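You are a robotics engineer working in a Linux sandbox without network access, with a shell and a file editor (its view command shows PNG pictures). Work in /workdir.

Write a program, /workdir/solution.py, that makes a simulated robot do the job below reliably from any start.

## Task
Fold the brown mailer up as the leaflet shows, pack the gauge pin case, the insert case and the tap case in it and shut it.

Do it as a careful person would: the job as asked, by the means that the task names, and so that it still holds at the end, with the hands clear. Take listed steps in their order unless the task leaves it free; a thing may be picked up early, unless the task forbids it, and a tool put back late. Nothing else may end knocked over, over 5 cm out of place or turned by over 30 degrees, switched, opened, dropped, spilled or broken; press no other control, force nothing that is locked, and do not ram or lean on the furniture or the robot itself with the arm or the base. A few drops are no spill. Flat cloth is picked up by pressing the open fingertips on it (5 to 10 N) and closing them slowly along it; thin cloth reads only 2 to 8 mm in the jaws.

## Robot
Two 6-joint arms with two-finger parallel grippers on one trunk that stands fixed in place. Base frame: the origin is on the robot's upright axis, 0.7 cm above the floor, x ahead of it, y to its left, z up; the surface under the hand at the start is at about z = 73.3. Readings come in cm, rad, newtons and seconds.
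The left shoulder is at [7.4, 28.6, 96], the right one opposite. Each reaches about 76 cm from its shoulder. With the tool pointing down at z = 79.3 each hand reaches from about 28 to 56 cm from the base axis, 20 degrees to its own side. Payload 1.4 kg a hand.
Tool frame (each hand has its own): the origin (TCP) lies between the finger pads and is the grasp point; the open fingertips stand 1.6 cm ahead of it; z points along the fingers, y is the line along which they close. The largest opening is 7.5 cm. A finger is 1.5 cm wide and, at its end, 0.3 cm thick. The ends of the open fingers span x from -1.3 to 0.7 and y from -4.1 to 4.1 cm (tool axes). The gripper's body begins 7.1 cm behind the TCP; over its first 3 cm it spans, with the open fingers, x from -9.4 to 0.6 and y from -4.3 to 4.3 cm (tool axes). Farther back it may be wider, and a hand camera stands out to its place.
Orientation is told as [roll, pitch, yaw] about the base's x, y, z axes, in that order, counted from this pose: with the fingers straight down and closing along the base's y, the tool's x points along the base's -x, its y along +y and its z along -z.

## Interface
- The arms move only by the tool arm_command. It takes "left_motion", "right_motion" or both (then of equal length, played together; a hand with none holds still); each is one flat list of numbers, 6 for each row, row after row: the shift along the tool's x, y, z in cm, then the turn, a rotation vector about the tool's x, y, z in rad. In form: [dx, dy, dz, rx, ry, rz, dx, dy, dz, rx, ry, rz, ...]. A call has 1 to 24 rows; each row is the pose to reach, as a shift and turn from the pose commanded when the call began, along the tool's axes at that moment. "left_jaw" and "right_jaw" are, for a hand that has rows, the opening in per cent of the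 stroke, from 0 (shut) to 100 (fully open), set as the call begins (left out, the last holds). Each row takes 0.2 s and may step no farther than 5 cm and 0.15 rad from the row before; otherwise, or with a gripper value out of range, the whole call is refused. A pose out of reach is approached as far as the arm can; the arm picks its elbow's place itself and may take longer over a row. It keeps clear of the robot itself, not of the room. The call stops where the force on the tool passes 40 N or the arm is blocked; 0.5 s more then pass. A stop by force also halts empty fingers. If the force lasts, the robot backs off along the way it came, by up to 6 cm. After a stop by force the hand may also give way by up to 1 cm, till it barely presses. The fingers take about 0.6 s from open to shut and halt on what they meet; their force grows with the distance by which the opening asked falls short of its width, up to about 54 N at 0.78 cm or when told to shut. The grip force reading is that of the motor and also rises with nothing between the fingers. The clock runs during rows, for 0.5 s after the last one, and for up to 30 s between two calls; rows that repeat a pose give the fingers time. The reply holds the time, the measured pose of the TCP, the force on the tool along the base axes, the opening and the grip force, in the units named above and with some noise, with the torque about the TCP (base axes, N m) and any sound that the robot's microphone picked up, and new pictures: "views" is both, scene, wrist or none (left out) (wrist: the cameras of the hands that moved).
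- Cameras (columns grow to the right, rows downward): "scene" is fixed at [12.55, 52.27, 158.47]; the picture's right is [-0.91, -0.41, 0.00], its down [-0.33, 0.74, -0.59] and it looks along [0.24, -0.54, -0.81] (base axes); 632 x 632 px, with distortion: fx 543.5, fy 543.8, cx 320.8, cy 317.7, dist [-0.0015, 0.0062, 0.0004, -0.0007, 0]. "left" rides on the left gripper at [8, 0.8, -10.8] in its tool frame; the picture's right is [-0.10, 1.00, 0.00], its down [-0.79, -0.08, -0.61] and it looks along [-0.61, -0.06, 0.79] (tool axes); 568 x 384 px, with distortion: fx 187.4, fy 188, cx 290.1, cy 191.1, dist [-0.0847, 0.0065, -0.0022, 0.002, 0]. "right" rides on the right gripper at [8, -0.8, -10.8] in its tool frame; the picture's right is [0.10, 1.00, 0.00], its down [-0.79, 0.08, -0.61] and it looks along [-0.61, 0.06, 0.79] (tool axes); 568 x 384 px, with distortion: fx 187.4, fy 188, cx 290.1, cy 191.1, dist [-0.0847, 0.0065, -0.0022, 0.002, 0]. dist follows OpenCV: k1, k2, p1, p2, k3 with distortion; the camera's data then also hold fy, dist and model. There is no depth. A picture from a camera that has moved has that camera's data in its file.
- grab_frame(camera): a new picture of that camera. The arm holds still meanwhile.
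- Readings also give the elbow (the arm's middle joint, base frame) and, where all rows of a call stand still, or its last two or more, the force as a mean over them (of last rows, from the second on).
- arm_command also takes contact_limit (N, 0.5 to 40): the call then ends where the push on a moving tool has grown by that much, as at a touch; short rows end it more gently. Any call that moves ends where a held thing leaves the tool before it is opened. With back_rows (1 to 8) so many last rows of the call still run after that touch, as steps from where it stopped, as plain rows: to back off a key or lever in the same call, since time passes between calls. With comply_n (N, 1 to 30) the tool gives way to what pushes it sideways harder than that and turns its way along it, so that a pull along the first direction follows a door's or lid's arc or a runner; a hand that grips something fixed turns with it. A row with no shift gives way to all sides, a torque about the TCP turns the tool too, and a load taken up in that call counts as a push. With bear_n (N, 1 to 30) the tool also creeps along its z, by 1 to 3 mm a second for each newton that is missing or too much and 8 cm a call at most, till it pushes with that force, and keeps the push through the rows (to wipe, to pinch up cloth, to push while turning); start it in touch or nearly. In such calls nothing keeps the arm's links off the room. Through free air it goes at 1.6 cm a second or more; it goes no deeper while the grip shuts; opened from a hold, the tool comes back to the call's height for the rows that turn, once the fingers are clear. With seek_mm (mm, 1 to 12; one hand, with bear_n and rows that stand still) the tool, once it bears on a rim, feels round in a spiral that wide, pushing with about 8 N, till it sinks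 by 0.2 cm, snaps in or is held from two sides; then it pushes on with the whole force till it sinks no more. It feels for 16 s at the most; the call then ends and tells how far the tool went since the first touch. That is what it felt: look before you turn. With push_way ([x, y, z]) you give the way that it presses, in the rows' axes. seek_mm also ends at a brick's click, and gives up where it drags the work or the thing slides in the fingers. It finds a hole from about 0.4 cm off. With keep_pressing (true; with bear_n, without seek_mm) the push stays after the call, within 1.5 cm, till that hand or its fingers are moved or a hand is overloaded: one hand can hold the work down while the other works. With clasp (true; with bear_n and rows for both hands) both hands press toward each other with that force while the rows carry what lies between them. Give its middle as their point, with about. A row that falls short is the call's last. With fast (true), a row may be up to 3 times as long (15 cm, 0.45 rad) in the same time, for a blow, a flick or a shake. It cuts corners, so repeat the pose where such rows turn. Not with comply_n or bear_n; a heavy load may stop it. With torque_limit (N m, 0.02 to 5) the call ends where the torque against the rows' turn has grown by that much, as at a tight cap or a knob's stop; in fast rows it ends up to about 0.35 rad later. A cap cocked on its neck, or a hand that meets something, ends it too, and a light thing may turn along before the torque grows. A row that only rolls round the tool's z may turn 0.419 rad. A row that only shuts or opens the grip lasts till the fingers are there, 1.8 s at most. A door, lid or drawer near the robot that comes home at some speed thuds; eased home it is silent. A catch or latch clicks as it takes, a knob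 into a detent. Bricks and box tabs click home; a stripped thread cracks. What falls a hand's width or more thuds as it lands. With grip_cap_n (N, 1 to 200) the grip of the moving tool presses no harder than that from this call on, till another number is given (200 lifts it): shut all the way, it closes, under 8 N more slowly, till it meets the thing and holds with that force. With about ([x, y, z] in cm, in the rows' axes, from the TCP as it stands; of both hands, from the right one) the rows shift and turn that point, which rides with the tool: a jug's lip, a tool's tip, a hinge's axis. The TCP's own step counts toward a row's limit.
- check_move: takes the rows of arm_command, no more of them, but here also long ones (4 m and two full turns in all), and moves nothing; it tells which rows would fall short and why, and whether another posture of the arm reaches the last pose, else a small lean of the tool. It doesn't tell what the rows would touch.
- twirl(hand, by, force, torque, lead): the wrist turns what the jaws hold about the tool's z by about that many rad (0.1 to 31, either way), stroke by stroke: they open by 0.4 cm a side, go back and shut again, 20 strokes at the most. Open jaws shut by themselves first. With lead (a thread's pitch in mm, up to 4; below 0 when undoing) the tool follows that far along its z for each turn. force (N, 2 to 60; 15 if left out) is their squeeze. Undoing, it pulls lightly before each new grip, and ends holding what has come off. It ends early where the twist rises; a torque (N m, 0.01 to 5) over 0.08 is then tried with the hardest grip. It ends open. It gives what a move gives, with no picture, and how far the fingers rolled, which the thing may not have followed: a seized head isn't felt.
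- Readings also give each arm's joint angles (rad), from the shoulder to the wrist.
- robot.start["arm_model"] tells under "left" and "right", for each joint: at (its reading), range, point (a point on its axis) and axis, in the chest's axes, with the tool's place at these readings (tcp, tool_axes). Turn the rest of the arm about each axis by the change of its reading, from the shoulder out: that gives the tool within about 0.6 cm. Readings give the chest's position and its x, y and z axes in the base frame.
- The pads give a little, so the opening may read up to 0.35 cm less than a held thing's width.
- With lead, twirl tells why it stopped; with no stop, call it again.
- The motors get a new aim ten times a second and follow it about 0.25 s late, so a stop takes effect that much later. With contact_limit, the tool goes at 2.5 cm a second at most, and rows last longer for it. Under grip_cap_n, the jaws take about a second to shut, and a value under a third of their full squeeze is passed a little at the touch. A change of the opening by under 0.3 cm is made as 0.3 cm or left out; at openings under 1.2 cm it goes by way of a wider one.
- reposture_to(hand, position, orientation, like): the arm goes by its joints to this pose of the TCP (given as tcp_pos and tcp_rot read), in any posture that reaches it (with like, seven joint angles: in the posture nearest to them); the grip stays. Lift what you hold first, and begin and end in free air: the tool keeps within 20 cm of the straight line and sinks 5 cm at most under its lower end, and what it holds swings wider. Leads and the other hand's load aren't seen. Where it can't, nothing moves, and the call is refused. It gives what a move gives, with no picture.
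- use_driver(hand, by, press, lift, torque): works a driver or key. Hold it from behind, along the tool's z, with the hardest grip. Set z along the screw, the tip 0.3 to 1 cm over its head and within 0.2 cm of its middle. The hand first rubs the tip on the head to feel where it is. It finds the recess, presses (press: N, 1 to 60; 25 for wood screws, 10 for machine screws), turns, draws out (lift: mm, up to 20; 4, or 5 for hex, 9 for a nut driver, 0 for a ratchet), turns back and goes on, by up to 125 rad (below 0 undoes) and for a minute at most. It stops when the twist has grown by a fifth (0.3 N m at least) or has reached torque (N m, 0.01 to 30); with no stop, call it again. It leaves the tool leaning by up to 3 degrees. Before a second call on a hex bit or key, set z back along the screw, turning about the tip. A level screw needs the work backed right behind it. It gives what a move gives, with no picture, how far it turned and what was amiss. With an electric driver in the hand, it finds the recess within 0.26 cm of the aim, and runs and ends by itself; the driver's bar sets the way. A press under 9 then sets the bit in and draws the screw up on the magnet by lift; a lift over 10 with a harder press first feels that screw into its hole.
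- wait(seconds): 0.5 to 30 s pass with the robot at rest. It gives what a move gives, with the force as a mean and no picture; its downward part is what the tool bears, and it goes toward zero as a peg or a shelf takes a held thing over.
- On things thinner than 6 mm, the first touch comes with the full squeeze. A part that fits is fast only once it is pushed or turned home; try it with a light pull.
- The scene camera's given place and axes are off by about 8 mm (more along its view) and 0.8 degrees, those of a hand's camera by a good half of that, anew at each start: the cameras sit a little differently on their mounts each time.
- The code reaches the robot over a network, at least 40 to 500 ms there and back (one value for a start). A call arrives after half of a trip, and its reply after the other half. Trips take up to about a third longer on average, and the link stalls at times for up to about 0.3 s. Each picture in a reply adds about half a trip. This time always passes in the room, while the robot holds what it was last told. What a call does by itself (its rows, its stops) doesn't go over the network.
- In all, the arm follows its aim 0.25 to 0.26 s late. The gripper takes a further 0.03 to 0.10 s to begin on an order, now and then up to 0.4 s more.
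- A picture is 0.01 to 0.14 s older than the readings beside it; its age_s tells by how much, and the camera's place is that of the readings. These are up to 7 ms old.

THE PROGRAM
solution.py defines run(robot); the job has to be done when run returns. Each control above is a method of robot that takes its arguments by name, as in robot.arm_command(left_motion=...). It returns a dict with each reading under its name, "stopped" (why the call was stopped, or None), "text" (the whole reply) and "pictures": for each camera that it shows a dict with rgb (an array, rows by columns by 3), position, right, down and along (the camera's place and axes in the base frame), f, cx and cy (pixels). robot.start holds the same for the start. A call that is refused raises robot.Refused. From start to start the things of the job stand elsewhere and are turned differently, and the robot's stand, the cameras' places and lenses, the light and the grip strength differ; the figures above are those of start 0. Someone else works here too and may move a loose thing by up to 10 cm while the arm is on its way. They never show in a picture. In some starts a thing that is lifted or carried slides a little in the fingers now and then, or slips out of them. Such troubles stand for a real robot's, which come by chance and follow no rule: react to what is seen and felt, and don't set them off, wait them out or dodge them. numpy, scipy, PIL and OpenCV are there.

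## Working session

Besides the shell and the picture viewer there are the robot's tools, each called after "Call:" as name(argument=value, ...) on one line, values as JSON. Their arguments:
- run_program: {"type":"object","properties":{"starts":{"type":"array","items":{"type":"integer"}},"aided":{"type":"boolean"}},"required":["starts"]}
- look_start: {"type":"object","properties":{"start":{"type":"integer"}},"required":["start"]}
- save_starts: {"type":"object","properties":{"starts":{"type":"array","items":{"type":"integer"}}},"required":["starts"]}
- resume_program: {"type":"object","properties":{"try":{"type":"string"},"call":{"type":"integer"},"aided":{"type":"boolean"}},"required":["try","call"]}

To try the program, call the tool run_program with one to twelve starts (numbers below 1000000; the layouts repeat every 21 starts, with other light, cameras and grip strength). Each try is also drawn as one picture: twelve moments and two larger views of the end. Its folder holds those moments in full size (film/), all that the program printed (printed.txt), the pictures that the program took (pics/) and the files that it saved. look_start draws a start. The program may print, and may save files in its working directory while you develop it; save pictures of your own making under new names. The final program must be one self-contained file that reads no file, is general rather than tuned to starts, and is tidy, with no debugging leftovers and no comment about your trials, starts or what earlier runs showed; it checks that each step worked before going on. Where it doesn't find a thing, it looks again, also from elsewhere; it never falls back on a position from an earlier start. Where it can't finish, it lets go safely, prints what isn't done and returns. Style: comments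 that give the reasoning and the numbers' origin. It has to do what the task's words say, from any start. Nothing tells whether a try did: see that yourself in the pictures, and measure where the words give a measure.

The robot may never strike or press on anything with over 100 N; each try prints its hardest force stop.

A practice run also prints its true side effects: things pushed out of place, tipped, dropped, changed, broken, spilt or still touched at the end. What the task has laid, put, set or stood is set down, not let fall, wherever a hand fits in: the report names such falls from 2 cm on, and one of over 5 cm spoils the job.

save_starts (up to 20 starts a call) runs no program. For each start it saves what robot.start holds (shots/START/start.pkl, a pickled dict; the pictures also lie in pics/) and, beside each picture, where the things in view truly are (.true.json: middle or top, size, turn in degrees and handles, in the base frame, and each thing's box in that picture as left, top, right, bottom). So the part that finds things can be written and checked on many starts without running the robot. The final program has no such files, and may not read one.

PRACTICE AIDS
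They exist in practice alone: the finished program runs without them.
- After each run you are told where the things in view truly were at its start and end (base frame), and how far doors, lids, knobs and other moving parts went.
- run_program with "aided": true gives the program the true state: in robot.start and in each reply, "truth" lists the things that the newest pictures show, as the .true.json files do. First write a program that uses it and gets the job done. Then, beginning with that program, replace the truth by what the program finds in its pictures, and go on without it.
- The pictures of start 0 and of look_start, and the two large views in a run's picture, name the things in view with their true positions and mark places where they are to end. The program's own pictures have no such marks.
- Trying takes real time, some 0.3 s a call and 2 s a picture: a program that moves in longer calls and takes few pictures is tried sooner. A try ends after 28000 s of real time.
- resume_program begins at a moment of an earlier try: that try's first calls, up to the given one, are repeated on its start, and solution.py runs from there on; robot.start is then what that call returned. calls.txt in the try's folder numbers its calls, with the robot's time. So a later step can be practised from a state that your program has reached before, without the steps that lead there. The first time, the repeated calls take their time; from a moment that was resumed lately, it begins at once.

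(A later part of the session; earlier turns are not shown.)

```bash
cd /workdir; sed -n 58,140p src/b_vision.py; cat src/c_motion.py
```

```text
        return unit(np.c_[xy[:, 0], np.ones(len(xy))] @ self.R.T).reshape(uv.shape[:-1] + (3,))

    def on_level(self, rays, z):
        """Where rays meet the level z; very far off if they don't."""
        return self.p + rays * ((z - self.p[2]) / np.minimum(rays[..., 2:], -1e-3))

    def mask_out(self, spheres, bench):
        """Marks what the robot hides, and weighs each pixel: +1 card, -1 no card, 0 unknown."""
        self.grid = self.rays(self.pixels)
        offset = spheres[:, :3] - self.p
        far, radius = norm(offset), spheres[:, 3] + 0.4 + 0.012 * norm(offset)
        seen = (far > radius + 0.5) & (offset @ self.R[:, 2] > 1)
        limit = np.sqrt(1 - (radius[seen] / far[seen]) ** 2)
        self.clear = np.float32(~(self.grid @ unit(offset[seen]).T > limit).any(-1))
        vote = np.clip(4 * self.card[::GRID, ::GRID] - 2, -1, 1)
        # Beyond the bench much is brown: the floor, pallets, the leaflet's drawings.
        vote[(vote > 0) & ~bench.holds(self.on_level(self.grid, bench.z))] *= 0.1
        self.vote = vote * self.clear * (self.light[::GRID, ::GRID] > 3.3)


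def outline_samples():
    """Points every 6 mm along the cut edges and creases: place, outward normal, panel, is-crease."""
    rows = []
    for index, (name, panel) in enumerate(PANELS.items()):
        children = [k for k, child in enumerate(PANELS.values()) if child.parent == name]
        for a, b in zip(panel.outline, np.roll(panel.outline, -1, 0)):
            along = unit(b - a)
            outward = np.cross(along, UP)
            for at in np.arange(0.3, norm(b - a) - 0.15, 0.6):
                point = a + along * at
                x, y, _ = np.int32((point + 0.3 * outward) * 10 + 300)
                if not PANEL_MASKS[children, y, x].any():
                    rows.append((*point, *outward, index, abs(point @ panel.outward - panel.crease) < 0.01))
    rows = np.array(rows)
    return rows[:, :3], rows[:, 3:6], rows[:, 6].astype(int), rows[:, 7] > 0


def carried_by(crease):
    """Which panels swing with a crease."""
    def hangs_on(name):
        return name == crease or (name is not None and hangs_on(PANELS[name].parent))
    return np.array([hangs_on(name) for name in NAMES])


EDGE_POINT, EDGE_OUT, EDGE_PANEL, EDGE_IS_CREASE = outline_samples()
FACE_POINT, FACE_PANEL = (EDGE_POINT - 0.4 * EDGE_OUT)[::2], EDGE_PANEL[::2]
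CARRIED = {name: carried_by(name) for name in CREASES}
EVERY_PANEL = np.ones(len(NAMES), bool)


def card_hits(mailer, origin, rays, panels=EVERY_PANEL):
    """How far each ray goes before it meets one of the panels, and which."""
    depth, panel = np.full(len(rays), np.inf), np.full(len(rays), -1)
    for k in np.flatnonzero(panels):
        start, way = (origin - mailer.origins[k]) @ mailer.axes[k], rays @ mailer.axes[k]
        far = -start[2] / (way[:, 2] + 1e-12)
        x, y = np.clip((start[:2] + way[:, :2] * far[:, None]) * 10 + 300.5, 0, 599).astype(int).T
        hit = PANEL_MASKS[k, y, x] & (far > 0) & (far < depth)
        depth[hit], panel[hit] = far[hit], k
    return depth, panel


Edges = namedtuple("Edges", "point uv normal across panel silhouette")


def visible_edges(mailer, view, panels=EVERY_PANEL):
    """The mailer's edges as a camera should see them."""
    angle = np.array([0] + [mailer.angles[name] for name in CREASES])[EDGE_PANEL]
    keep = panels[EDGE_PANEL] & (~EDGE_IS_CREASE | (abs(angle) > 30))
    panel = EDGE_PANEL[keep]
    M = mailer.axes[panel]
    point = mailer.spread(EDGE_POINT[keep], panel)
    outward = np.einsum("nij,nj->ni", M, EDGE_OUT[keep])
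    face, along, sight = M[:, :, 2], np.cross(M[:, :, 2], outward), unit(point - view.p)
    across = unit(np.cross(along, sight))
    across *= np.sign((across * outward).sum(-1, keepdims=True))
    # A cut edge shows by its outer corner, a crease where the card's near face ends.
    corner = np.where(EDGE_IS_CREASE[keep], -(face * sight).sum(-1), (face * across).sum(-1))
    far = norm(point - view.p)
    depth = card_hits(mailer, view.p, np.r_[sight, unit(point + 0.55 * across - view.p)])[0]
    point = point + HALF_CARD * np.sign(corner)[:, None] * face
    uv = view.project(point)
    tangent = view.project(point + 0.05 * along) - uv


# ------------------------------------------------------------------ moving

# The joints are springs with friction. Each stops short of its aim by LAG (rad) and gives way
# by 1 rad for STIFFNESS (N cm), so aims are set ahead by the lag and by the load to be borne.
LAG = vec(5.5, 20, 14, 14, 13.5, 13) / 1000
STIFFNESS = vec(8000, 8000, 8000, 1200, 1000, 1000)
FINGERS_DOWN = np.diag([-1.0, 1.0, -1.0])
CHEST_LOW, CHEST_HIGH = vec(-10, -42, 84), vec(16, 42, 89.5)
ARM_GAP = 2.0   # the robot refuses to bring its arms much nearer to each other than this


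def between(a, b, share):
    return Pose(a.p + (b.p - a.p) * share, a.R @ turn(turn_of(a.R.T @ b.R) * share),
                a.push + (b.push - a.push) * share, a.twist + (b.twist - a.twist) * share)


def apart(a, b):
    return norm(a.p - b.p), norm(turn_of(a.R.T @ b.R))


def shifted(pose, by):
    return Pose(pose.p + by, pose.R)


def gap_between(spheres, others):
    centres = spheres[..., :3]
    square = dot(centres, centres)[..., None] - 2 * centres @ others[:, :3].T + dot(others[:, :3], others[:, :3])
    return ((np.sqrt(abs(square)) - others[:, 3]).min(-1, initial=99) - spheres[..., 3]).min(-1)


def card_gap(spheres, mailer):
    return (mailer.distance(spheres[..., :3]).min(-1) - spheres[..., 3]).min(-1)


def chest_gap(spheres):
    return (norm(spheres[..., :3] - np.clip(spheres[..., :3], CHEST_LOW, CHEST_HIGH)) - spheres[..., 3]).min(-1)


class Arm:
    """What one arm reads, where it is wanted, and what it has been told for that."""

    def __init__(self, side, reply):
        self.side = side
        self.read(reply)
        self.told = self.goal = self.reading
        self.loaded = self.q.copy()
        self.heading = np.zeros(6)
        self.lead = np.array([-LAG, LAG])

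    def read(self, reply):
        R = Rotation.from_euler("xyz", reply[self.side + "_tcp_rot"]).as_matrix() @ FINGERS_DOWN
        self.reading = Pose(reply[self.side + "_tcp_pos"] + TIP * R[:, 2], R)
        self.q = np.delete(reply[self.side + "_joint angles"], 2)   # the third entry is no real joint
        self.opening = reply[self.side + "_gripper_width"]
        self.force = np.array(reply[self.side + "_wrist_force"])

    def ahead(self):
        return self.lead.mean(0) + self.heading * (self.lead[1] - self.lead[0]) / 2

    def aim_for(self, goal, offset):
        """The pose to command next so that the hand truly comes to the goal."""
        q, room = joints_for(self.side, goal.p, goal.R)
        if room < -0.03:
            raise Trouble(f"the {self.side} hand cannot reach {goal.p.round()}")
        loaded = q - offset + jacobian(self.side, q).T @ np.r_[goal.push, goal.twist] / STIFFNESS
        self.heading = np.clip(self.heading + (loaded - self.loaded) / 0.003, -1, 1)
        self.loaded, self.goal = loaded, goal
        return Pose(*chain(self.side, np.clip(loaded + self.ahead(), Q_LOW + 0.01, Q_HIGH - 0.01))[:2])

    def learn(self):
        """After a move through free air: corrects the lead by what is still missing."""
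        miss = self.loaded - self.q
        if abs(miss).max() > 0.04:
            # Too much for friction: after a stop the robot counts from a pose of its own choice.
            self.told = Pose(*chain(self.side, self.q + self.ahead())[:2])
        else:
            self.lead += 0.8 * miss * [self.heading < -0.9, self.heading > 0.9]
            middle, half = self.lead.mean(0), np.clip((self.lead[1] - self.lead[0]) / 2, 0.5 * LAG, 1.8 * LAG)
            self.lead = np.array([middle - half, middle + half])
        self.heading = np.where(abs(miss) > 0.002, np.sign(miss), self.heading)


class Cell:
    """The robot together with what is known of its surroundings."""

    def __init__(self, robot):
        self.robot = robot
        self.arms = {side: Arm(side, robot.start) for side in SIDE}
        self.tracker = Tracker(robot.start, {side: arm.reading for side, arm in self.arms.items()})
        self.bench = self.tracker.bench
        self.obstacles = {"leaflet": np.zeros((0, 4))}
        self.cases = {}
        self.free = np.ones(PLAN.shape[:2], bool)   # where on the bench things may lie
        self.match = 0.0                            # how much of the mailer's outline the last look found
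        self.take(robot.start)

    @property
    def mailer(self):
        return self.tracker.mailer

    def take(self, reply):
        self.reply = reply
        for side, arm in self.arms.items():
            arm.read(reply)

    def joints(self, side):
        return self.arms[side].q + self.tracker.offset(side)

    def pose(self, side):
        """Where the hand truly is, as far as is known."""
        return Pose(*chain(side, self.joints(side))[:2])

    def beads(self, side):
        return arm_beads(side, self.joints(side), self.arms[side].opening)

    def views(self, *cameras):
        for side, arm in self.arms.items():
            self.tracker.moved_to(side, arm.q)
        spheres = np.vstack([self.beads(side) for side in SIDE])
        return [self.tracker.view(name, self.robot.grab_frame(camera=name)["pictures"][name], spheres)
                for name in cameras or ("left", "right", "scene")]

    def move(self, paths, speed=5.0, jaws=None, **options):
        """Takes hands along straight lines through their lists of poses, in step, at so many
        cm/s (a radian counts as 14 cm). jaws gives openings in cm. False if the robot stopped."""
        jaws = jaws or {}
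        legs = max(len(path) for path in paths.values())
        aims = {side: [self.arms[side].told] for side in paths}
        for leg in range(legs):
            ends = {side: (self.arms[side].goal, path[min(leg, len(path) - 1)]) for side, path in paths.items()}
            length = max(max(apart(a, b)[0] + 0.3 * norm(a.push - b.push), 14 * apart(a, b)[1])
                         for a, b in ends.values())
            count = int(length / (0.2 * speed)) + 1
            for share in np.arange(1, count + 1) / count:
                steps = {side: (aims[side][-1], self.arms[side].aim_for(between(a, b, share), self.tracker.offset(side)))
                         for side, (a, b) in ends.items()}
                # A row may step 5 cm and 0.15 rad at most.
                parts = int(max(max(apart(a, b)[0] / 4.5, apart(a, b)[1] / 0.135) for a, b in steps.values())) + 1
                for side, (a, b) in steps.items():
                    aims[side] += [between(a, b, k / parts) for k in range(1, parts + 1)]
        aims = {side: rows[1:] for side, rows in aims.items()}
        while any(aims.values()):
            # Rotation vectors get ambiguous near half a turn, so a call turns by 2 rad at most.
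            count = min([24] + [k for side, rows in aims.items() for k, row in enumerate(rows[:24])
                                if apart(self.arms[side].told, row)[1] > 2])
            if not self.send({side: rows[:count] for side, rows in aims.items()}, jaws, options):
                return False
            aims, jaws = {side: rows[count:] for side, rows in aims.items()}, {}
        return True

    def send(self, aims, jaws, options):
        call = {side + "_jaw": float(np.clip(100 * opening / STROKE, 0, 100)) for side, opening in jaws.items()}
        for side, rows in aims.items():
            p, R = self.arms[side].told[:2]
            call[side + "_motion"] = [float(v) for row in rows for v in np.r_[
                (row.p - TIP * row.R[:, 2] - p + TIP * R[:, 2]) @ R, turn_of(R.T @ row.R)]]
        self.take(self.robot.arm_command(**call, **options))
        cut_short = bool(self.reply["stopped"]) or "out of reach" in self.reply["text"]
        for side, rows in aims.items():
            arm = self.arms[side]
            arm.told = rows[-1]
            if self.reply["stopped"] or f"{side} hand out of reach" in self.reply["text"]:
                arm.told, arm.goal, arm.loaded = arm.reading, self.pose(side), arm.q
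        return not cut_short

    def grip(self, side, opening, **options):
        """Sets the jaws and gives them a second."""
        self.move({side: [self.arms[side].goal] * 4}, jaws={side: opening}, **options)
        return self.arms[side].opening

    def wait(self, seconds):
        self.take(self.robot.wait(seconds=seconds))

    def settle(self, *sides, within=0.12):
        """Works off what friction has left of a move through free air."""
        for attempt in range(4):
            off = [side for side in sides if apart(self.pose(side), self.arms[side].goal)[0] > within]
            for side in off:
                arm = self.arms[side]
                arm.learn()
                wanted = joints_for(side, *arm.goal[:2])[0] - self.tracker.offset(side)
                arm.heading = np.where(abs(wanted - arm.q) > 0.002, np.sign(wanted - arm.q), arm.heading)
                arm.loaded = wanted
            if not off:
                return
            self.move({side: [self.arms[side].goal] * 2 for side in off})

    def clearance(self, side, q, opening):
        """The least gap between an arm at the postures q and all else."""
        spheres = arm_beads(side, q, opening)
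        others = np.vstack([self.beads(OTHER[side]) + [0, 0, 0, ARM_GAP - 1.5], *self.obstacles.values()])
        return np.min([chest_gap(spheres), gap_between(spheres, others), self.work_gap(spheres, self.mailer)], 0)

    def bench_gap(self, spheres):
        return (spheres[..., 2] - spheres[..., 3]).min(-1) - self.bench.z

    def work_gap(self, spheres, mailer):
        return np.minimum(self.bench_gap(spheres), card_gap(spheres, mailer))

    def route(self, side, start, end, opening):
        """Postures from start to end that keep 2.5 cm from everything, except next to the two ends."""
        tight = self.clearance(side, np.array([start, end]), opening)

        def line(a, b, step=0.035):
            return np.linspace(a, b, int(norm((a - b) * [1, 1, 1, 0.6, 0.5, 0.3]) / step) + 2)

        def free(a, b):
            for q in (line(a, b, 0.15), line(a, b)):
                need = np.minimum(tight[0] + 5 * norm(q - start), tight[1] + 5 * norm(q - end)) - 0.4
                if (self.clearance(side, q, opening) < np.minimum(need, 2.5)).any():
                    return False
            return True

        # Two trees of free straight lines grow from the ends till one line joins them.
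        rng = np.random.default_rng(0)
        trees, way = ([[start]], [[end]]), [start, end] if free(start, end) else None
        for attempt in range(600):
            if way:
                break
            own, other = trees[attempt % 2], trees[1 - attempt % 2]
            branch = own[rng.integers(len(own))]
            toward = (PARKED, (start + end) / 2)[rng.integers(2)]
            q = branch[-1] + (toward - branch[-1]) * rng.random() + rng.normal(0, rng.uniform(0.05, 0.45), 6)
            q = np.clip(q, Q_LOW + 0.08, Q_HIGH - 0.08)
            if free(branch[-1], q):
                own.append(branch + [q])
                partner = min(other, key=lambda known: norm(known[-1] - q))
                if free(q, partner[-1]):
                    way = (own[-1] + partner[::-1])[::1 - 2 * (attempt % 2)]
        if not way:
            raise Trouble(f"no free way for the {side} hand")
        k = 1
        while k < len(way) - 1:
            if free(way[k - 1], way[k + 1]):
                del way[k]
            else:
                k += 1
        return np.concatenate([line(a, b, 0.06)[1:] for a, b in zip(way, way[1:])])

    def doorstep(self, side, pose, opening):
        """A pose with more room round it than a tight one has, a straight step away."""
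        ways = unit([-pose.R[:, 2], *(way for way in itertools.product((-1, 0, 1), (-1, 0, 1), (0, 1)) if any(way))])
        q, room = joints_for(side, pose.p + ways[:, None] * np.linspace(0, 3.5, 6)[:, None], pose.R)
        gaps = np.where(room > 0, self.clearance(side, q, opening), -9)
        best = np.argmax(gaps.mean(1) + 3 * gaps[:, 1:].min(1))
        return shifted(pose, 3.5 * ways[best]) if gaps[best, 0] < min(3, gaps[best, -1] - 0.5) else pose

    def travel(self, side, goal, opening=None):
        """Takes a hand through free air to a pose, around whatever is in the way."""
        arm, here = self.arms[side], self.pose(side)
        q, room = joints_for(side, goal.p, goal.R)
        if room < 0:
            raise Trouble(f"the {side} hand cannot reach {goal.p.round()}")
        width = max(arm.opening, opening or 0)
        first, last = self.doorstep(side, here, arm.opening), self.doorstep(side, goal, width)
        start, end = (np.clip(joints_for(side, pose.p, pose.R)[0], Q_LOW, Q_HIGH) for pose in (first, last))
        way = chain(side, self.route(side, start, end, width))
        self.tracker.moved_to(side, q - self.tracker.offset(side))
        legs = [([first], 8, {})] * (first is not here)
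        legs += [([Pose(p, R) for p, R in zip(way.p, way.R)], 22, {} if opening is None else {side: opening})]
        for path, speed, jaws in legs + [([goal], 8, {})] * (last is not goal):
            if not self.move({side: path}, speed, jaws):
                raise Trouble(f"the {side} hand was stopped on its way")
        self.settle(side, within=0.8)


# A posture high up on the arm's own side, from which its camera overlooks the middle of the bench.
PARKED = joints_for("left", vec(37, 17, 97), axes((0.3, -0.45, -1), (-0.6, 1, 0)))[0]
```

```bash
cd /workdir; cat src/d_survey.py src/e_plan.py
```

```text
# ------------------------------------------------------------------ finding things

PLAN = np.stack(np.meshgrid(np.arange(0, 96.0), np.arange(-70, 71.0), indexing="ij"), -1)


def from_above(tracker, views, paint, height=0.0):
    """A plan of the bench at 1 cm a cell: the mean over the views of paint(view), where they see it."""
    points = np.dstack([PLAN, np.full(PLAN.shape[:2], tracker.bench.z + height)])
    total, count = 0.0, 0.5
    for view in views:
        tracker.aim(view)
        uv = view.project(points)
        seen = sample(view.clear, uv / GRID) * (unit(points - view.p) @ view.R[:, 2] > 0.4)
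        total, count = total + seen * sample(np.float32(paint(view)), uv), count + seen
    return np.float32(total / count)


def find_blank(tracker, views):
    """x, y and yaw of the flat blank: its outline is tried at every place and turn."""
    plan = from_above(tracker, views, lambda view: 2 * view.card * (view.light > 4.4) - 1)
    found = []
    for yaw in np.radians(np.arange(0, 360, 3)):
        shape = np.zeros((71, 71), np.float32)
        for panel in PANELS.values():
            cv2.fillPoly(shape, [np.int32(np.round((panel.outline @ turn(yaw * UP).T)[:, 1::-1] + 35))], 1)
        match = cv2.filter2D(plan, -1, 2 * shape - cv2.dilate(shape, np.ones((7, 7))), borderType=cv2.BORDER_CONSTANT)
        found.append((match.max(), *PLAN.reshape(-1, 2)[match.argmax()], yaw))
    return max(found)[1:]


def find_bench_edge(tracker, views):
    """The near edge is the line along which all views get darker toward the robot.
    Lines on the floor show at a different place in each view."""
    y = np.arange(-40, 41.0)
    edge, slope = (grid.reshape(-1, 1) for grid in np.meshgrid(np.arange(12, 46, 0.5), np.arange(-0.3, 0.3, 0.015)))
    line = np.stack(np.broadcast_arrays(edge + slope * y, y, tracker.bench.z), -1)
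    step = 0.0
    for view in views:
        tracker.aim(view)
        behind, before = view.project(line + [1, 0, 0]), view.project(line - [1, 0, 0])
        seen = sample(view.clear, before / GRID) * (sample(view.vote, behind / GRID) < -0.9)
        seen *= (sample(view.light, behind) > 4.6) & (unit(line - view.p) @ view.R[:, 2] > 0.4)
        step += (seen * np.clip(sample(view.light, behind) - sample(view.light, before) - 0.08, -0.2, 0.2)).sum(1)
    tracker.bench.edge, tracker.bench.slope = edge[step.argmax(), 0], slope[step.argmax(), 0]


def mailer_mask(mailer, view):
    """1 where a view shows the mailer, with a margin of a few pixels."""
    hit = card_hits(mailer, view.p, view.rays(view.pixels).reshape(-1, 3))[1] >= 0
    coarse = cv2.dilate(np.float32(hit).reshape(view.clear.shape), np.ones((3, 3)))
    return cv2.resize(coarse, view.light.shape[::-1])


def find_leaflet(cell, view):
    """The bench is smooth, so the leaflet is the largest patch of lines behind the blank."""
    lines = abs(cv2.GaussianBlur(view.light, (0, 0), 0.8) - cv2.GaussianBlur(view.light, (0, 0), 3)) > 0.025
    plan = from_above(cell.tracker, [view], lambda _: cv2.blur(np.float32(lines), (5, 5))) > 0.25
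    spots = np.dstack([PLAN, np.full(PLAN.shape[:2], cell.bench.z)])
    plan &= cell.bench.holds(PLAN) & (cell.bench.inward(PLAN) > 30) & (cell.mailer.distance(spots).min(-1) > 2)
    count, labels = cv2.connectedComponents(np.uint8(plan))
    sizes = np.bincount(labels[plan], minlength=count)
    sheet = np.zeros(plan.shape, np.uint8)
    if sizes.max() > 110:   # more than a case covers
        cv2.fillConvexPoly(sheet, cv2.convexHull(np.argwhere(labels == sizes.argmax())[:, ::-1]), 1)
    sheet = np.maximum.accumulate(sheet, 0)
    cell.free = cell.bench.holds(PLAN + [2, 0]) & (cv2.dilate(sheet, np.ones((3, 3))) == 0)
    rim = spots[(sheet > cv2.erode(sheet, np.ones((3, 3)))) & (PLAN.sum(-1) % 3 == 0) & (PLAN[..., 0] < 85)]
    cell.obstacles["leaflet"] = beads(rim + [3, 0, 0], rim + [8, 0, 24], 6, 3.0).reshape(-1, 4)


# Each case's size, and how much a pixel has its colour (about 1): green, orange and purple.
Kind = namedtuple("Kind", "size tint")
CASES = {"gauge pin case": Kind(vec(7.4, 4.4, 1.7), lambda view: -view.red / 0.32),
         "insert case": Kind(vec(9.8, 4.0, 1.6), lambda view: view.red / 0.3),
         "tap case": Kind(vec(10.4, 2.6, 1.6), lambda view: -view.yellow / 0.4)}
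Case = namedtuple("Case", "p yaw")   # p is the middle of its underside


def case_beads(name, case):
    length, width, height = CASES[name].size
    local = np.vstack([beads((0.9 - length / 2, y, height / 2), (length / 2 - 0.9, y, height / 2), 6, 1.0)
                       for y in (0.9 - width / 2, width / 2 - 0.9)])
    return np.c_[case.p + local[:, :3] @ turn(case.yaw * UP).T, local[:, 3]]


def find_case(cell, views, name):
    """Fits a case's outline to where its colour shows most. False if it isn't seen well."""
    (length, width, height), tint = CASES[name]
    paints = {}
    for view in views:
        cell.tracker.aim(view)
        # Card is a little red too, so over the mailer only what is redder than that counts.
        paint = tint(view) - (name == "insert case") * mailer_mask(cell.mailer, view)
        paints[view] = np.float32(np.clip(paint, 0, 1) * (view.light > 3.2))
    plan = from_above(cell.tracker, views, lambda view: cv2.blur(paints[view] ** 2, (5, 5)), height / 2)
    near = PLAN.reshape(-1, 2)[cv2.GaussianBlur(plan * cell.free, (0, 0), 2.5).argmax()]
    in_box = (abs((vec(*near, 0) - cell.mailer.p) @ cell.mailer.R)[:2] < (HALF_WIDTH, HALF_DEPTH)).all()
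    level = cell.bench.z + 2 * HALF_CARD * in_box
    ticks = [(vec(t * length, s * width / 2, 0), vec(0, s, 0)) for t in np.linspace(-0.42, 0.42, 9) for s in (-1, 1)]
    ticks += [(vec(s * length / 2, t * width, 0), vec(s, 0, 0)) for t in np.linspace(-0.3, 0.3, 5) for s in (-1, 1)]
    rng = np.random.default_rng(0)
    tries = vec(*near, 0) + rng.uniform(-1, 1, (2500, 3)) * [4, 4, np.pi / 2]
    for gap in (1.0, 0.6, 0.4, 0.25):
        point, outward = (np.array(part) @ turn(tries[:, 2:] * UP).transpose(0, 2, 1) for part in zip(*ticks))
        point += tries[:, None] * [1, 1, 0] + level * UP
        score, weight = 0.0, 8.0
        for view in views:
            # The outline runs along the foot of the sides that face the camera, else along their top.
            facing = dot(outward, view.p - point)[..., None] > 0
            edge = point + height * UP * ~facing
            inner, outer = view.project(edge + 0.2 * (facing * UP - outward)), view.project(edge + gap * outward)
            seen = sample(view.clear, inner / GRID) * sample(view.clear, outer / GRID)
            score += (seen * (sample(paints[view], inner) - sample(paints[view], outer))).sum(-1)
            weight += seen.sum(-1)
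        order = np.argsort(-score)[:12]
        best, match = tries[order], (score / weight)[order[0]]
        tries = np.r_[best, np.repeat(best, 30, 0) + rng.normal(0, gap / 3, (360, 3)) * [1, 1, 0.2]]
    cell.match = match
    if match > 0.2:
        cell.cases[name] = Case(vec(*best[0, :2], level), best[0, 2])
        cell.obstacles[name] = case_beads(name, cell.cases[name])
    return match > 0.2


def survey(cell):
    """Finds the flat blank, and uses it as a chart to measure the errors of arms and cameras."""
    tracker = cell.tracker
    for side in sorted(SIDE, key=lambda side: -SIDE[side] * cell.pose(side).p[1]):
        cell.travel(side, Pose(*chain(side, PARKED)[:2]), STROKE)
    rounds = [cell.views()]
    tracker.grey = {view.name: view.grey for view in rounds[0]}
    for z, x, tip in (((0, -0.3, -1), (0, 1, 0), (38, 12, 12)), ((0.7, -0.4, -1), (0, 1, 0), (34, 12, 14)),
                      ((0.3, -0.8, -1), (-1, 0, 0), (40, 11, 12)), ((0.3, -0.2, -1), (-1, 0.6, 0), (44, 12, 9))):
        for side, s in SIDE.items():
            flip = vec(1, s, 1)
            cell.travel(side, Pose(tip * flip + cell.bench.z * UP, axes(z * flip, x * flip)))
        rounds.append(cell.views(*SIDE))
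    for k, side in enumerate(SIDE):
        mounts = [tracker.find_fingertips(views[k], cell.arms[side].opening) for views in rounds]
        mounts = [mount for mount in mounts if mount is not None]
        if mounts:
            tracker.reset(tracker.AT[side + "_mount"][:3], np.median(mounts, 0), 0.06)
    every = sum(rounds, [])
    tracker.reset(tracker.AT["place"], find_blank(tracker, every), [2, 2, 0.1])
    for views in rounds:
        for view in views[:2]:
            tracker.moved_to(view.name, view.q)
        tracker.fit(views, WIDE)
    find_bench_edge(tracker, every)
    find_leaflet(cell, rounds[0][2])
    for name in CASES:
        find_case(cell, every, name)


WIDE = (2.5, 1.5, 1.0, 0.6, 0.4, 0.25, 0.25)


def look(cell, *cameras, shift=0.4, creases=None):
    """Brings the mailer's state up to date. It may have slid by `shift`, and each of `creases`
    may lie anywhere in its (low, high). Where it isn't there, it is sought farther afield."""
    tracker, creases = cell.tracker, creases or {}
    steady = ~np.any([~EVERY_PANEL] + [CARRIED[name] for name in creases], 0)
    views = cell.views(*cameras)
    before, results = (tracker.x, tracker.P), []
    for reach, swing in ((shift, 0.1 * shift), (13, 0.8)):
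        tracker.x, tracker.P = before[0].copy(), before[1].copy()
        if reach >= 1:
            tracker.search_place(views, reach, swing, steady)
        tracker.reset(tracker.AT["place"], tracker.part("place"), min(reach, 2) * vec(1, 1, 0.08))
        for name, (low, high) in creases.items():
            tracker.scan_crease(views, [name] + [name.replace("wall top", "inner wall")] * ("top" in name), low, high)
        results.append((tracker.fit(views, WIDE[1 + (reach < 1):]), tracker.x, tracker.P))
        if results[-1][0] > 0.6:
            break
        views += [cell.views(name)[0] for name in tracker.given if name not in [view.name for view in views]]
    cell.match, tracker.x, tracker.P = max(results, key=lambda result: result[0])
    tracker.refresh()
    return views


# ------------------------------------------------------------------ planning

# A stroke of work is a list of keys: a hand's pose and opening, the mailer's shape by then, and
# the other hand's pose while it holds the mailer. A way to do a stroke names the working hand,
# and makes the keys for a given mailer.
Key = namedtuple("Key", "pose opening mailer hold", defaults=(None,))
Way = namedtuple("Way", "side make")

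PLACES = np.array(list(itertools.product(np.arange(30, 55, 2.0), np.arange(-20, 25, 4.0),
                                         np.radians(np.arange(-210, 31, 10)))))
BLANK_MIDDLE = vec(0, 4.5, 0)   # centre of the least circle round the flat blank


def ways(make, sides=SIDE, **choices):
    return [Way(side, partial(make, **dict(zip(choices, values))))
            for values in itertools.product(*choices.values()) for side in sides]


def stacked(keys):
    return np.array([key.pose.p for key in keys]), np.array([key.pose.R for key in keys])


def ease(cell, side, p, R):
    """How freely an arm passes through poses (..., K): its least room at the joints' limits
    (0.1 rad counts 1) and at the chest (1 is 2 cm). A low fingertip must be over the bench."""
    q, room = joints_for(side, p, R)
    over_bench = np.where(p[..., 2] < cell.bench.z + 0.6, cell.bench.inward(p) - 4, 9)
    result = np.minimum(10 * room, over_bench).min(-1) - 9.0 * (abs(np.diff(q[..., 5])) > 2).any(-1)
    result, some = np.array(result), result > 0
    result[some] = np.minimum(result[some], chest_gap(arm_beads(side, q[some], 0)).min(-1) - 1)
    return result


def swept(side, keys):
    """The arm's beads at each key."""
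    return np.array([arm_beads(side, q, key.opening) for q, key in zip(joints_for(side, *stacked(keys))[0], keys)])


def margin(cell, side, keys, first=FINGER_BEADS):
    """A stroke's least room to spare, from the bead `first` on. 1 is just enough, 3 plenty."""
    result = min(ease(cell, side, *stacked(keys)), 3)
    if result > 0:
        for spheres, key in zip(swept(side, keys), keys):
            # The beads stand out a little beyond the hand, and card may be brushed.
            result = min(result, 0.5 + 2 * cell.bench_gap(spheres[first:]), 1.7 + 2 * card_gap(spheres[first:], key.mailer),
                         gap_between(spheres, cell.obstacles["leaflet"]) - 1)
    return result


def holding(keys):
    """The same stroke as the holding hand sees it."""
    return [Key(key.hold, 0.3, key.mailer) for key in keys if key.hold]


def working(keys):
    return [key for key in keys if key.pose]


def joint_margin(cell, side, keys):
    """The margin of both hands, and between them."""
    result, both = margin(cell, side, working(keys)), [key for key in working(keys) if key.hold]
    if both and result > 0:
        gaps = map(gap_between, swept(side, both), swept(OTHER[side], holding(both)))
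        result = min(result, margin(cell, OTHER[side], holding(keys)), min(gaps) - ARM_GAP - 0.5)
    return result


def ranked(cell, options, mailer):
    """(margin, way) for the ways that will do, the best first."""
    rated = [(joint_margin(cell, way.side, way.make(mailer)), way) for way in options]
    return sorted((pair for pair in rated if pair[0] >= 1), key=lambda pair: -min(pair[0], 2.5))


def will_do(cell, options, mailer):
    return any(joint_margin(cell, way.side, way.make(mailer)) > 1.3 for way in options)


def carried_to(mailer, places, points):
    """Where points that ride with the mailer come to lie for each of its places."""
    spin = turn((places[:, 2:] - mailer.place[2]) * UP)
    return (points - mailer.p * [1, 1, 0]) @ spin.transpose(0, 2, 1) + places[:, None] * [1, 1, 0], spin


def ease_at(cell, side, keys, places):
    if not keys:
        return 9
    p, R = stacked(keys)
    p, spin = carried_to(cell.mailer, places, p)
    return ease(cell, side, p, spin[:, None] @ R)


def outline_beads(mailer, places):
    points = carried_to(mailer, places, mailer.spread(EDGE_POINT[::6], EDGE_PANEL[::6]))[0]
    return np.concatenate([points, 0.5 + 0 * points[..., :1]], -1)


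def standing_room(cell, mailer, places):
    """How well the mailer stays on the bench and off the leaflet at each place; 1 is enough."""
    room = cell.bench.inward(carried_to(mailer, places, mailer.point([BLANK_MIDDLE / 2]))[0][:, 0]) - 7.5
    return np.minimum(room, [gap_between(spheres, cell.obstacles["leaflet"][::6]) - 1
                             for spheres in outline_beads(mailer, places)])


def arrange(cell, *strokes):
    """The ways that will do for the first stroke, the best first. If there is none, the mailer
    is moved, to a place that suits the other strokes as well if that can be."""
    for attempt in range(12):
        mailer = cell.mailer
        here = ranked(cell, strokes[0], mailer)
        if here:
            return [way for _, way in here]
        room = np.minimum(standing_room(cell, mailer, PLACES) + 1, 3)
        for options in strokes:
            some, best = room > 1, 0
            for way in options:
                keys = way.make(mailer)
                best = np.maximum(best, np.minimum(ease_at(cell, way.side, working(keys), PLACES[some]),
                                                   ease_at(cell, OTHER[way.side], holding(keys), PLACES[some])))
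            room[some] = np.minimum(room[some], best)
        cost = norm((PLACES - mailer.place)[:, :2]) / 12 + abs(wrap(PLACES[:, 2] - mailer.place[2])) - 1.5 * room
        order = [k for k in np.argsort(cost) if room[k] > 1.2]
        goal = next((PLACES[k] for k in order[:30] + order[30::5]
                     if all(will_do(cell, options, mailer.put(PLACES[k])) for options in strokes)), None)
        if goal is not None:
            (carry if mailer.angles["front wall"] > 70 else drag)(cell, goal)
        elif len(strokes) > 1:
            strokes = strokes[:-1]
        else:
            break
    raise Trouble("the mailer cannot be brought within reach")


def watching(cell, side, target, swing):
    """A pose high up, with the arm swung so many degrees inward, whose camera faces the target."""
    out = vec(cosd(swing), -SIDE[side] * sind(swing), 0)
    tip = SHOULDER * [1, SIDE[side], 0] + 32 * out + (cell.bench.z + 23) * UP
    sight = unit((target - tip) * [1, 1, 0])
    return Pose(tip, axes(0.25 * out + 0.25 * sight - UP, -sight - 0.7 * out))


def stand_by(cell, side, keys=(), target=None):
    """Takes an idle hand out of the way of the other hand's keys, to where it can watch."""
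    others = np.vstack([cell.beads(OTHER[side]), *(swept(OTHER[side], keys) if keys else ())])
    for swing in range(20, -70, -15):
        pose = watching(cell, side, cell.mailer.p if target is None else target, swing)
        spheres = swept(side, [Key(pose, STROKE, None)])[0]
        if min([gap_between(spheres, others) - ARM_GAP - 2, cell.work_gap(spheres, cell.mailer)]
               + [cell.work_gap(spheres, key.mailer) for key in keys]) > 3:
            break
    if apart(pose, cell.pose(side))[0] > 2:
        cell.travel(side, pose)


def approach(cell, way):
    """Brings a hand to its first key, and corrects it by what the cameras see from there.
    Returns the keys for the mailer as it now lies."""
    keys = way.make(cell.mailer)
    cell.travel(way.side, keys[0].pose, keys[0].opening)
    look(cell)
    fresh = way.make(cell.mailer)
    if apart(fresh[0].pose, keys[0].pose)[0] > 1.5:
        raise Trouble("the mailer is not where it was")
    cell.move({way.side: [fresh[0].pose]})
    cell.settle(way.side)
    return fresh


def follow(cell, side, keys, speed=4.0, **options):
    if not cell.move({side: [key.pose for key in keys]}, speed, **options):
        raise Trouble(f"the {side} hand was stopped")


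def withdraw(cell, side, far=3.0, opening=None):
    """Takes the load off a hand and draws it back along its fingers."""
    goal = cell.arms[side].goal
    if opening is not None:
        cell.move({side: [shifted(goal, 0)]}, 8)
        cell.grip(side, opening)
    cell.move({side: [shifted(goal, 0), shifted(goal, -far * goal.R[:, 2])]}, 8)


# Where the jaws pinch a long wall or its ear: how far along, and how steeply the fingers come in.
Grasp = namedtuple("Grasp", "panel along slant camera")


def grasp_pose(mailer, grasp, back=0.0, press=0.0, balance=0.0):
    """The hand on a wall. It presses the floor onto the bench `balance` in from that wall's crease."""
    s = 1 if "back" in grasp.panel else -1
    fingers = vec(-grasp.camera * cosd(grasp.slant), -s * sind(grasp.slant), 0)
    pose = mailer.pose(vec(grasp.along, s * (HALF_DEPTH + 3.4), 0) - back * fingers, fingers, (grasp.camera, 0, 0),
                       panel=grasp.panel)
    answer = mailer.point((np.clip(grasp.along, -9, 9), s * (HALF_DEPTH - balance), 0))
    return Pose(pose.p, pose.R, -press * UP, np.cross(answer - pose.p, -press * UP))


def pinch(cell, side):
    if cell.grip(side, 0, grip_cap_n=200) < 0.12:   # card reads 0.26
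        withdraw(cell, side, 4, 2.6)
        raise Trouble(f"the {side} hand has missed the card")


def riding(pose, panel, before, after):
    """A pose that keeps its place on a panel while the mailer changes."""
    origin, M = before.frames[panel]
    return after.pose((pose.p - origin) @ M, pose.R[:, 2] @ M, pose.R[:, 0] @ M, panel=panel)


def hold_keys(mailer, grasp):
    """The first two keys of a two-handed stroke: the holder comes down on the front wall."""
    return [Key(None, 0, mailer, grasp_pose(mailer, grasp, back)) for back in (4, 0)]


def take_hold(cell, way):
    """The other hand pinches the front wall. Returns the way that is left for the working hand."""
    holder = OTHER[way.side]
    stand_by(cell, way.side, holding(way.make(cell.mailer)))
    keys = approach(cell, Way(holder, lambda mailer: [key._replace(opening=2.6) for key in holding(way.make(mailer))]))
    follow(cell, holder, keys[1:2])
    pinch(cell, holder)
    return Way(way.side, lambda mailer: working(way.make(mailer)))


# ------------------------------------------------------------------ moving the mailer

DRAG_PRESS = 8.0        # clearly more than the joints' friction
BENCH_FRICTION = 0.5
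DRAG_SPOTS = [vec(x, y, HALF_CARD) for x, y in ((-19, 0), (19, 0), (-12.5, 0), (12.5, 0), (0, 0), (-6, -8), (6, -8),
                                                (-6, 8), (6, 8), (-6, 17), (6, 17), (0, 24))]


def upright(side, tip, push=(0, 0, 0)):
    """The hand pointing down with its camera toward its shoulder; far out it leans to reach."""
    out = (tip - SHOULDER * [1, SIDE[side], 1]) * [1, 1, 0]
    lean = np.clip((norm(out) - 36) * 1.5, 0, 50)
    return Pose(tip, axes(sind(lean) * unit(out) - cosd(lean) * UP, -out), vec(*push))


def drag_keys(side, mailer, places, spot):
    tips = carried_to(mailer, places, mailer.point([spot]))[0][:, 0]
    pushes = DRAG_PRESS * (BENCH_FRICTION * unit(np.gradient(tips, axis=0)) - UP)
    poses = [upright(side, tips[0] + 2 * UP), upright(side, tips[0]), upright(side, tips[0], -DRAG_PRESS * UP)]
    poses += [upright(side, tip, push) for tip, push in zip(tips, pushes)]
    poses += [upright(side, tips[-1], -DRAG_PRESS * UP), upright(side, tips[-1]), upright(side, tips[-1] + 3 * UP)]
    return [Key(pose, 0, mailer.put(place)) for pose, place in zip(poses, [places[0]] * 3 + [*places] + [places[-1]] * 3)]


def legs_toward(cell, goal):
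    """Rows of places that lead toward a goal and keep the mailer on the bench, the longest first."""
    mailer = cell.mailer
    start, end = mailer.point(BLANK_MIDDLE), mailer.put(goal).point(BLANK_MIDDLE)
    swing = wrap(goal[2] - mailer.place[2])
    least = min(standing_room(cell, mailer, mailer.place[None])[0] - 0.3, 0.5)
    detours = sorted(itertools.product((-8, -4, 0, 4, 8), (-12, -6, 0, 6, 12), [0]), key=norm)
    for limit, detour in [(2.4, detours[0]), *itertools.product((1.3, 0.9, 0.5, 0.0), detours)]:
        shares = np.linspace(0, 1, 6)[:, None]
        yaws = mailer.place[2] + np.clip(swing, -limit, limit) * shares
        places = start + (end + detour - start) * shares - turn(yaws * UP) @ BLANK_MIDDLE
        places[:, 2:] = yaws
        if standing_room(cell, mailer, places).min() >= least and norm((places[-1] - places[0]) * [1, 1, 15]) > 0.5:
            yield places


def plan_drag(cell, goal):
    """The longest drag toward a place that two fingertips can make: its places, and both hands' keys."""
    mailer = cell.mailer
    spots = [spot for spot in DRAG_SPOTS if mailer.distance(mailer.point(spot)).min() < 0.1]
    for places in legs_toward(cell, goal):
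        strokes = {side: [drag_keys(side, mailer, places, spot) for spot in spots] for side in SIDE}
        strokes = [[(keys, swept(side, keys)) for keys in strokes[side] if margin(cell, side, keys, TIP_BEADS) > 1]
                   for side in SIDE]
        pairs = [(norm(left[1].pose.p - right[1].pose.p), left, right)
                 for (left, own), (right, other) in itertools.product(*strokes)
                 if min(map(gap_between, own, other)) > ARM_GAP + 2]
        span, left, right = max(pairs, key=lambda pair: pair[0], default=(0, 0, 0))
        if span > 17:   # wide enough to turn the blank with little force
            return places, {"left": left, "right": right}
    raise Trouble("the blank cannot be dragged from where it lies")


def drag(cell, goal):
    places, strokes = plan_drag(cell, goal)
    print('  drag',cell.mailer.place*[1,1,57.3],places[-1]*[1,1,57.3],'goal',goal*[1,1,57.3])
    for side in sorted(SIDE, key=lambda side: -gap_between(swept(side, strokes[side])[0], cell.beads(OTHER[side]))):
        cell.travel(side, strokes[side][0].pose, 0)
    look(cell)
    if norm((cell.mailer.place - places[0]) * [1, 1, 0]) + 20 * abs(wrap(cell.mailer.place - places[0])[2]) < 1.5:
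        cell.move({side: [key.pose for key in keys] for side, keys in strokes.items()}, 7)
        cell.tracker.expect(cell.mailer.put(places[-1]), 2)
        look(cell, shift=4)
        tell(cell,f'dragged {cell.match:.2f}')


def carry_keys(mailer, places, along, slant, camera):
    grasp = Grasp("front wall", along, slant, camera)
    shapes = [mailer, mailer, *map(mailer.put, places[1:]), mailer.put(places[-1])]
    return [Key(grasp_pose(shape, grasp, back), 2.6, shape) for shape, back in zip(shapes, [4] + [0] * len(places) + [4])]


def carry(cell, goal):
    """Once the front wall stands, one hand slides the mailer by it."""
    for places in legs_toward(cell, goal):
        options = ways(partial(carry_keys, places=places), slant=(75, 60, 90), along=(-4, 4), camera=(-1, 1))
        for _, way in ranked(cell, options, cell.mailer)[:1]:
            print('  carry',way.side,{k:v for k,v in way.make.keywords.items() if k!='places'},places[-1]*[1,1,57.3],'goal',goal*[1,1,57.3])
            stand_by(cell, OTHER[way.side], way.make(cell.mailer))
            keys = approach(cell, way)
            follow(cell, way.side, keys[1:2])
            pinch(cell, way.side)
            follow(cell, way.side, keys[2:-1], 8); hand(cell,way.side,'carried')
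            withdraw(cell, way.side, 4, 2.6)
            cell.tracker.expect(keys[-1].mailer, 2)
            look(cell, shift=3)
            tell(cell,f'carried {cell.match:.2f}')
            return
    raise Trouble("the mailer cannot be carried from where it stands")
```

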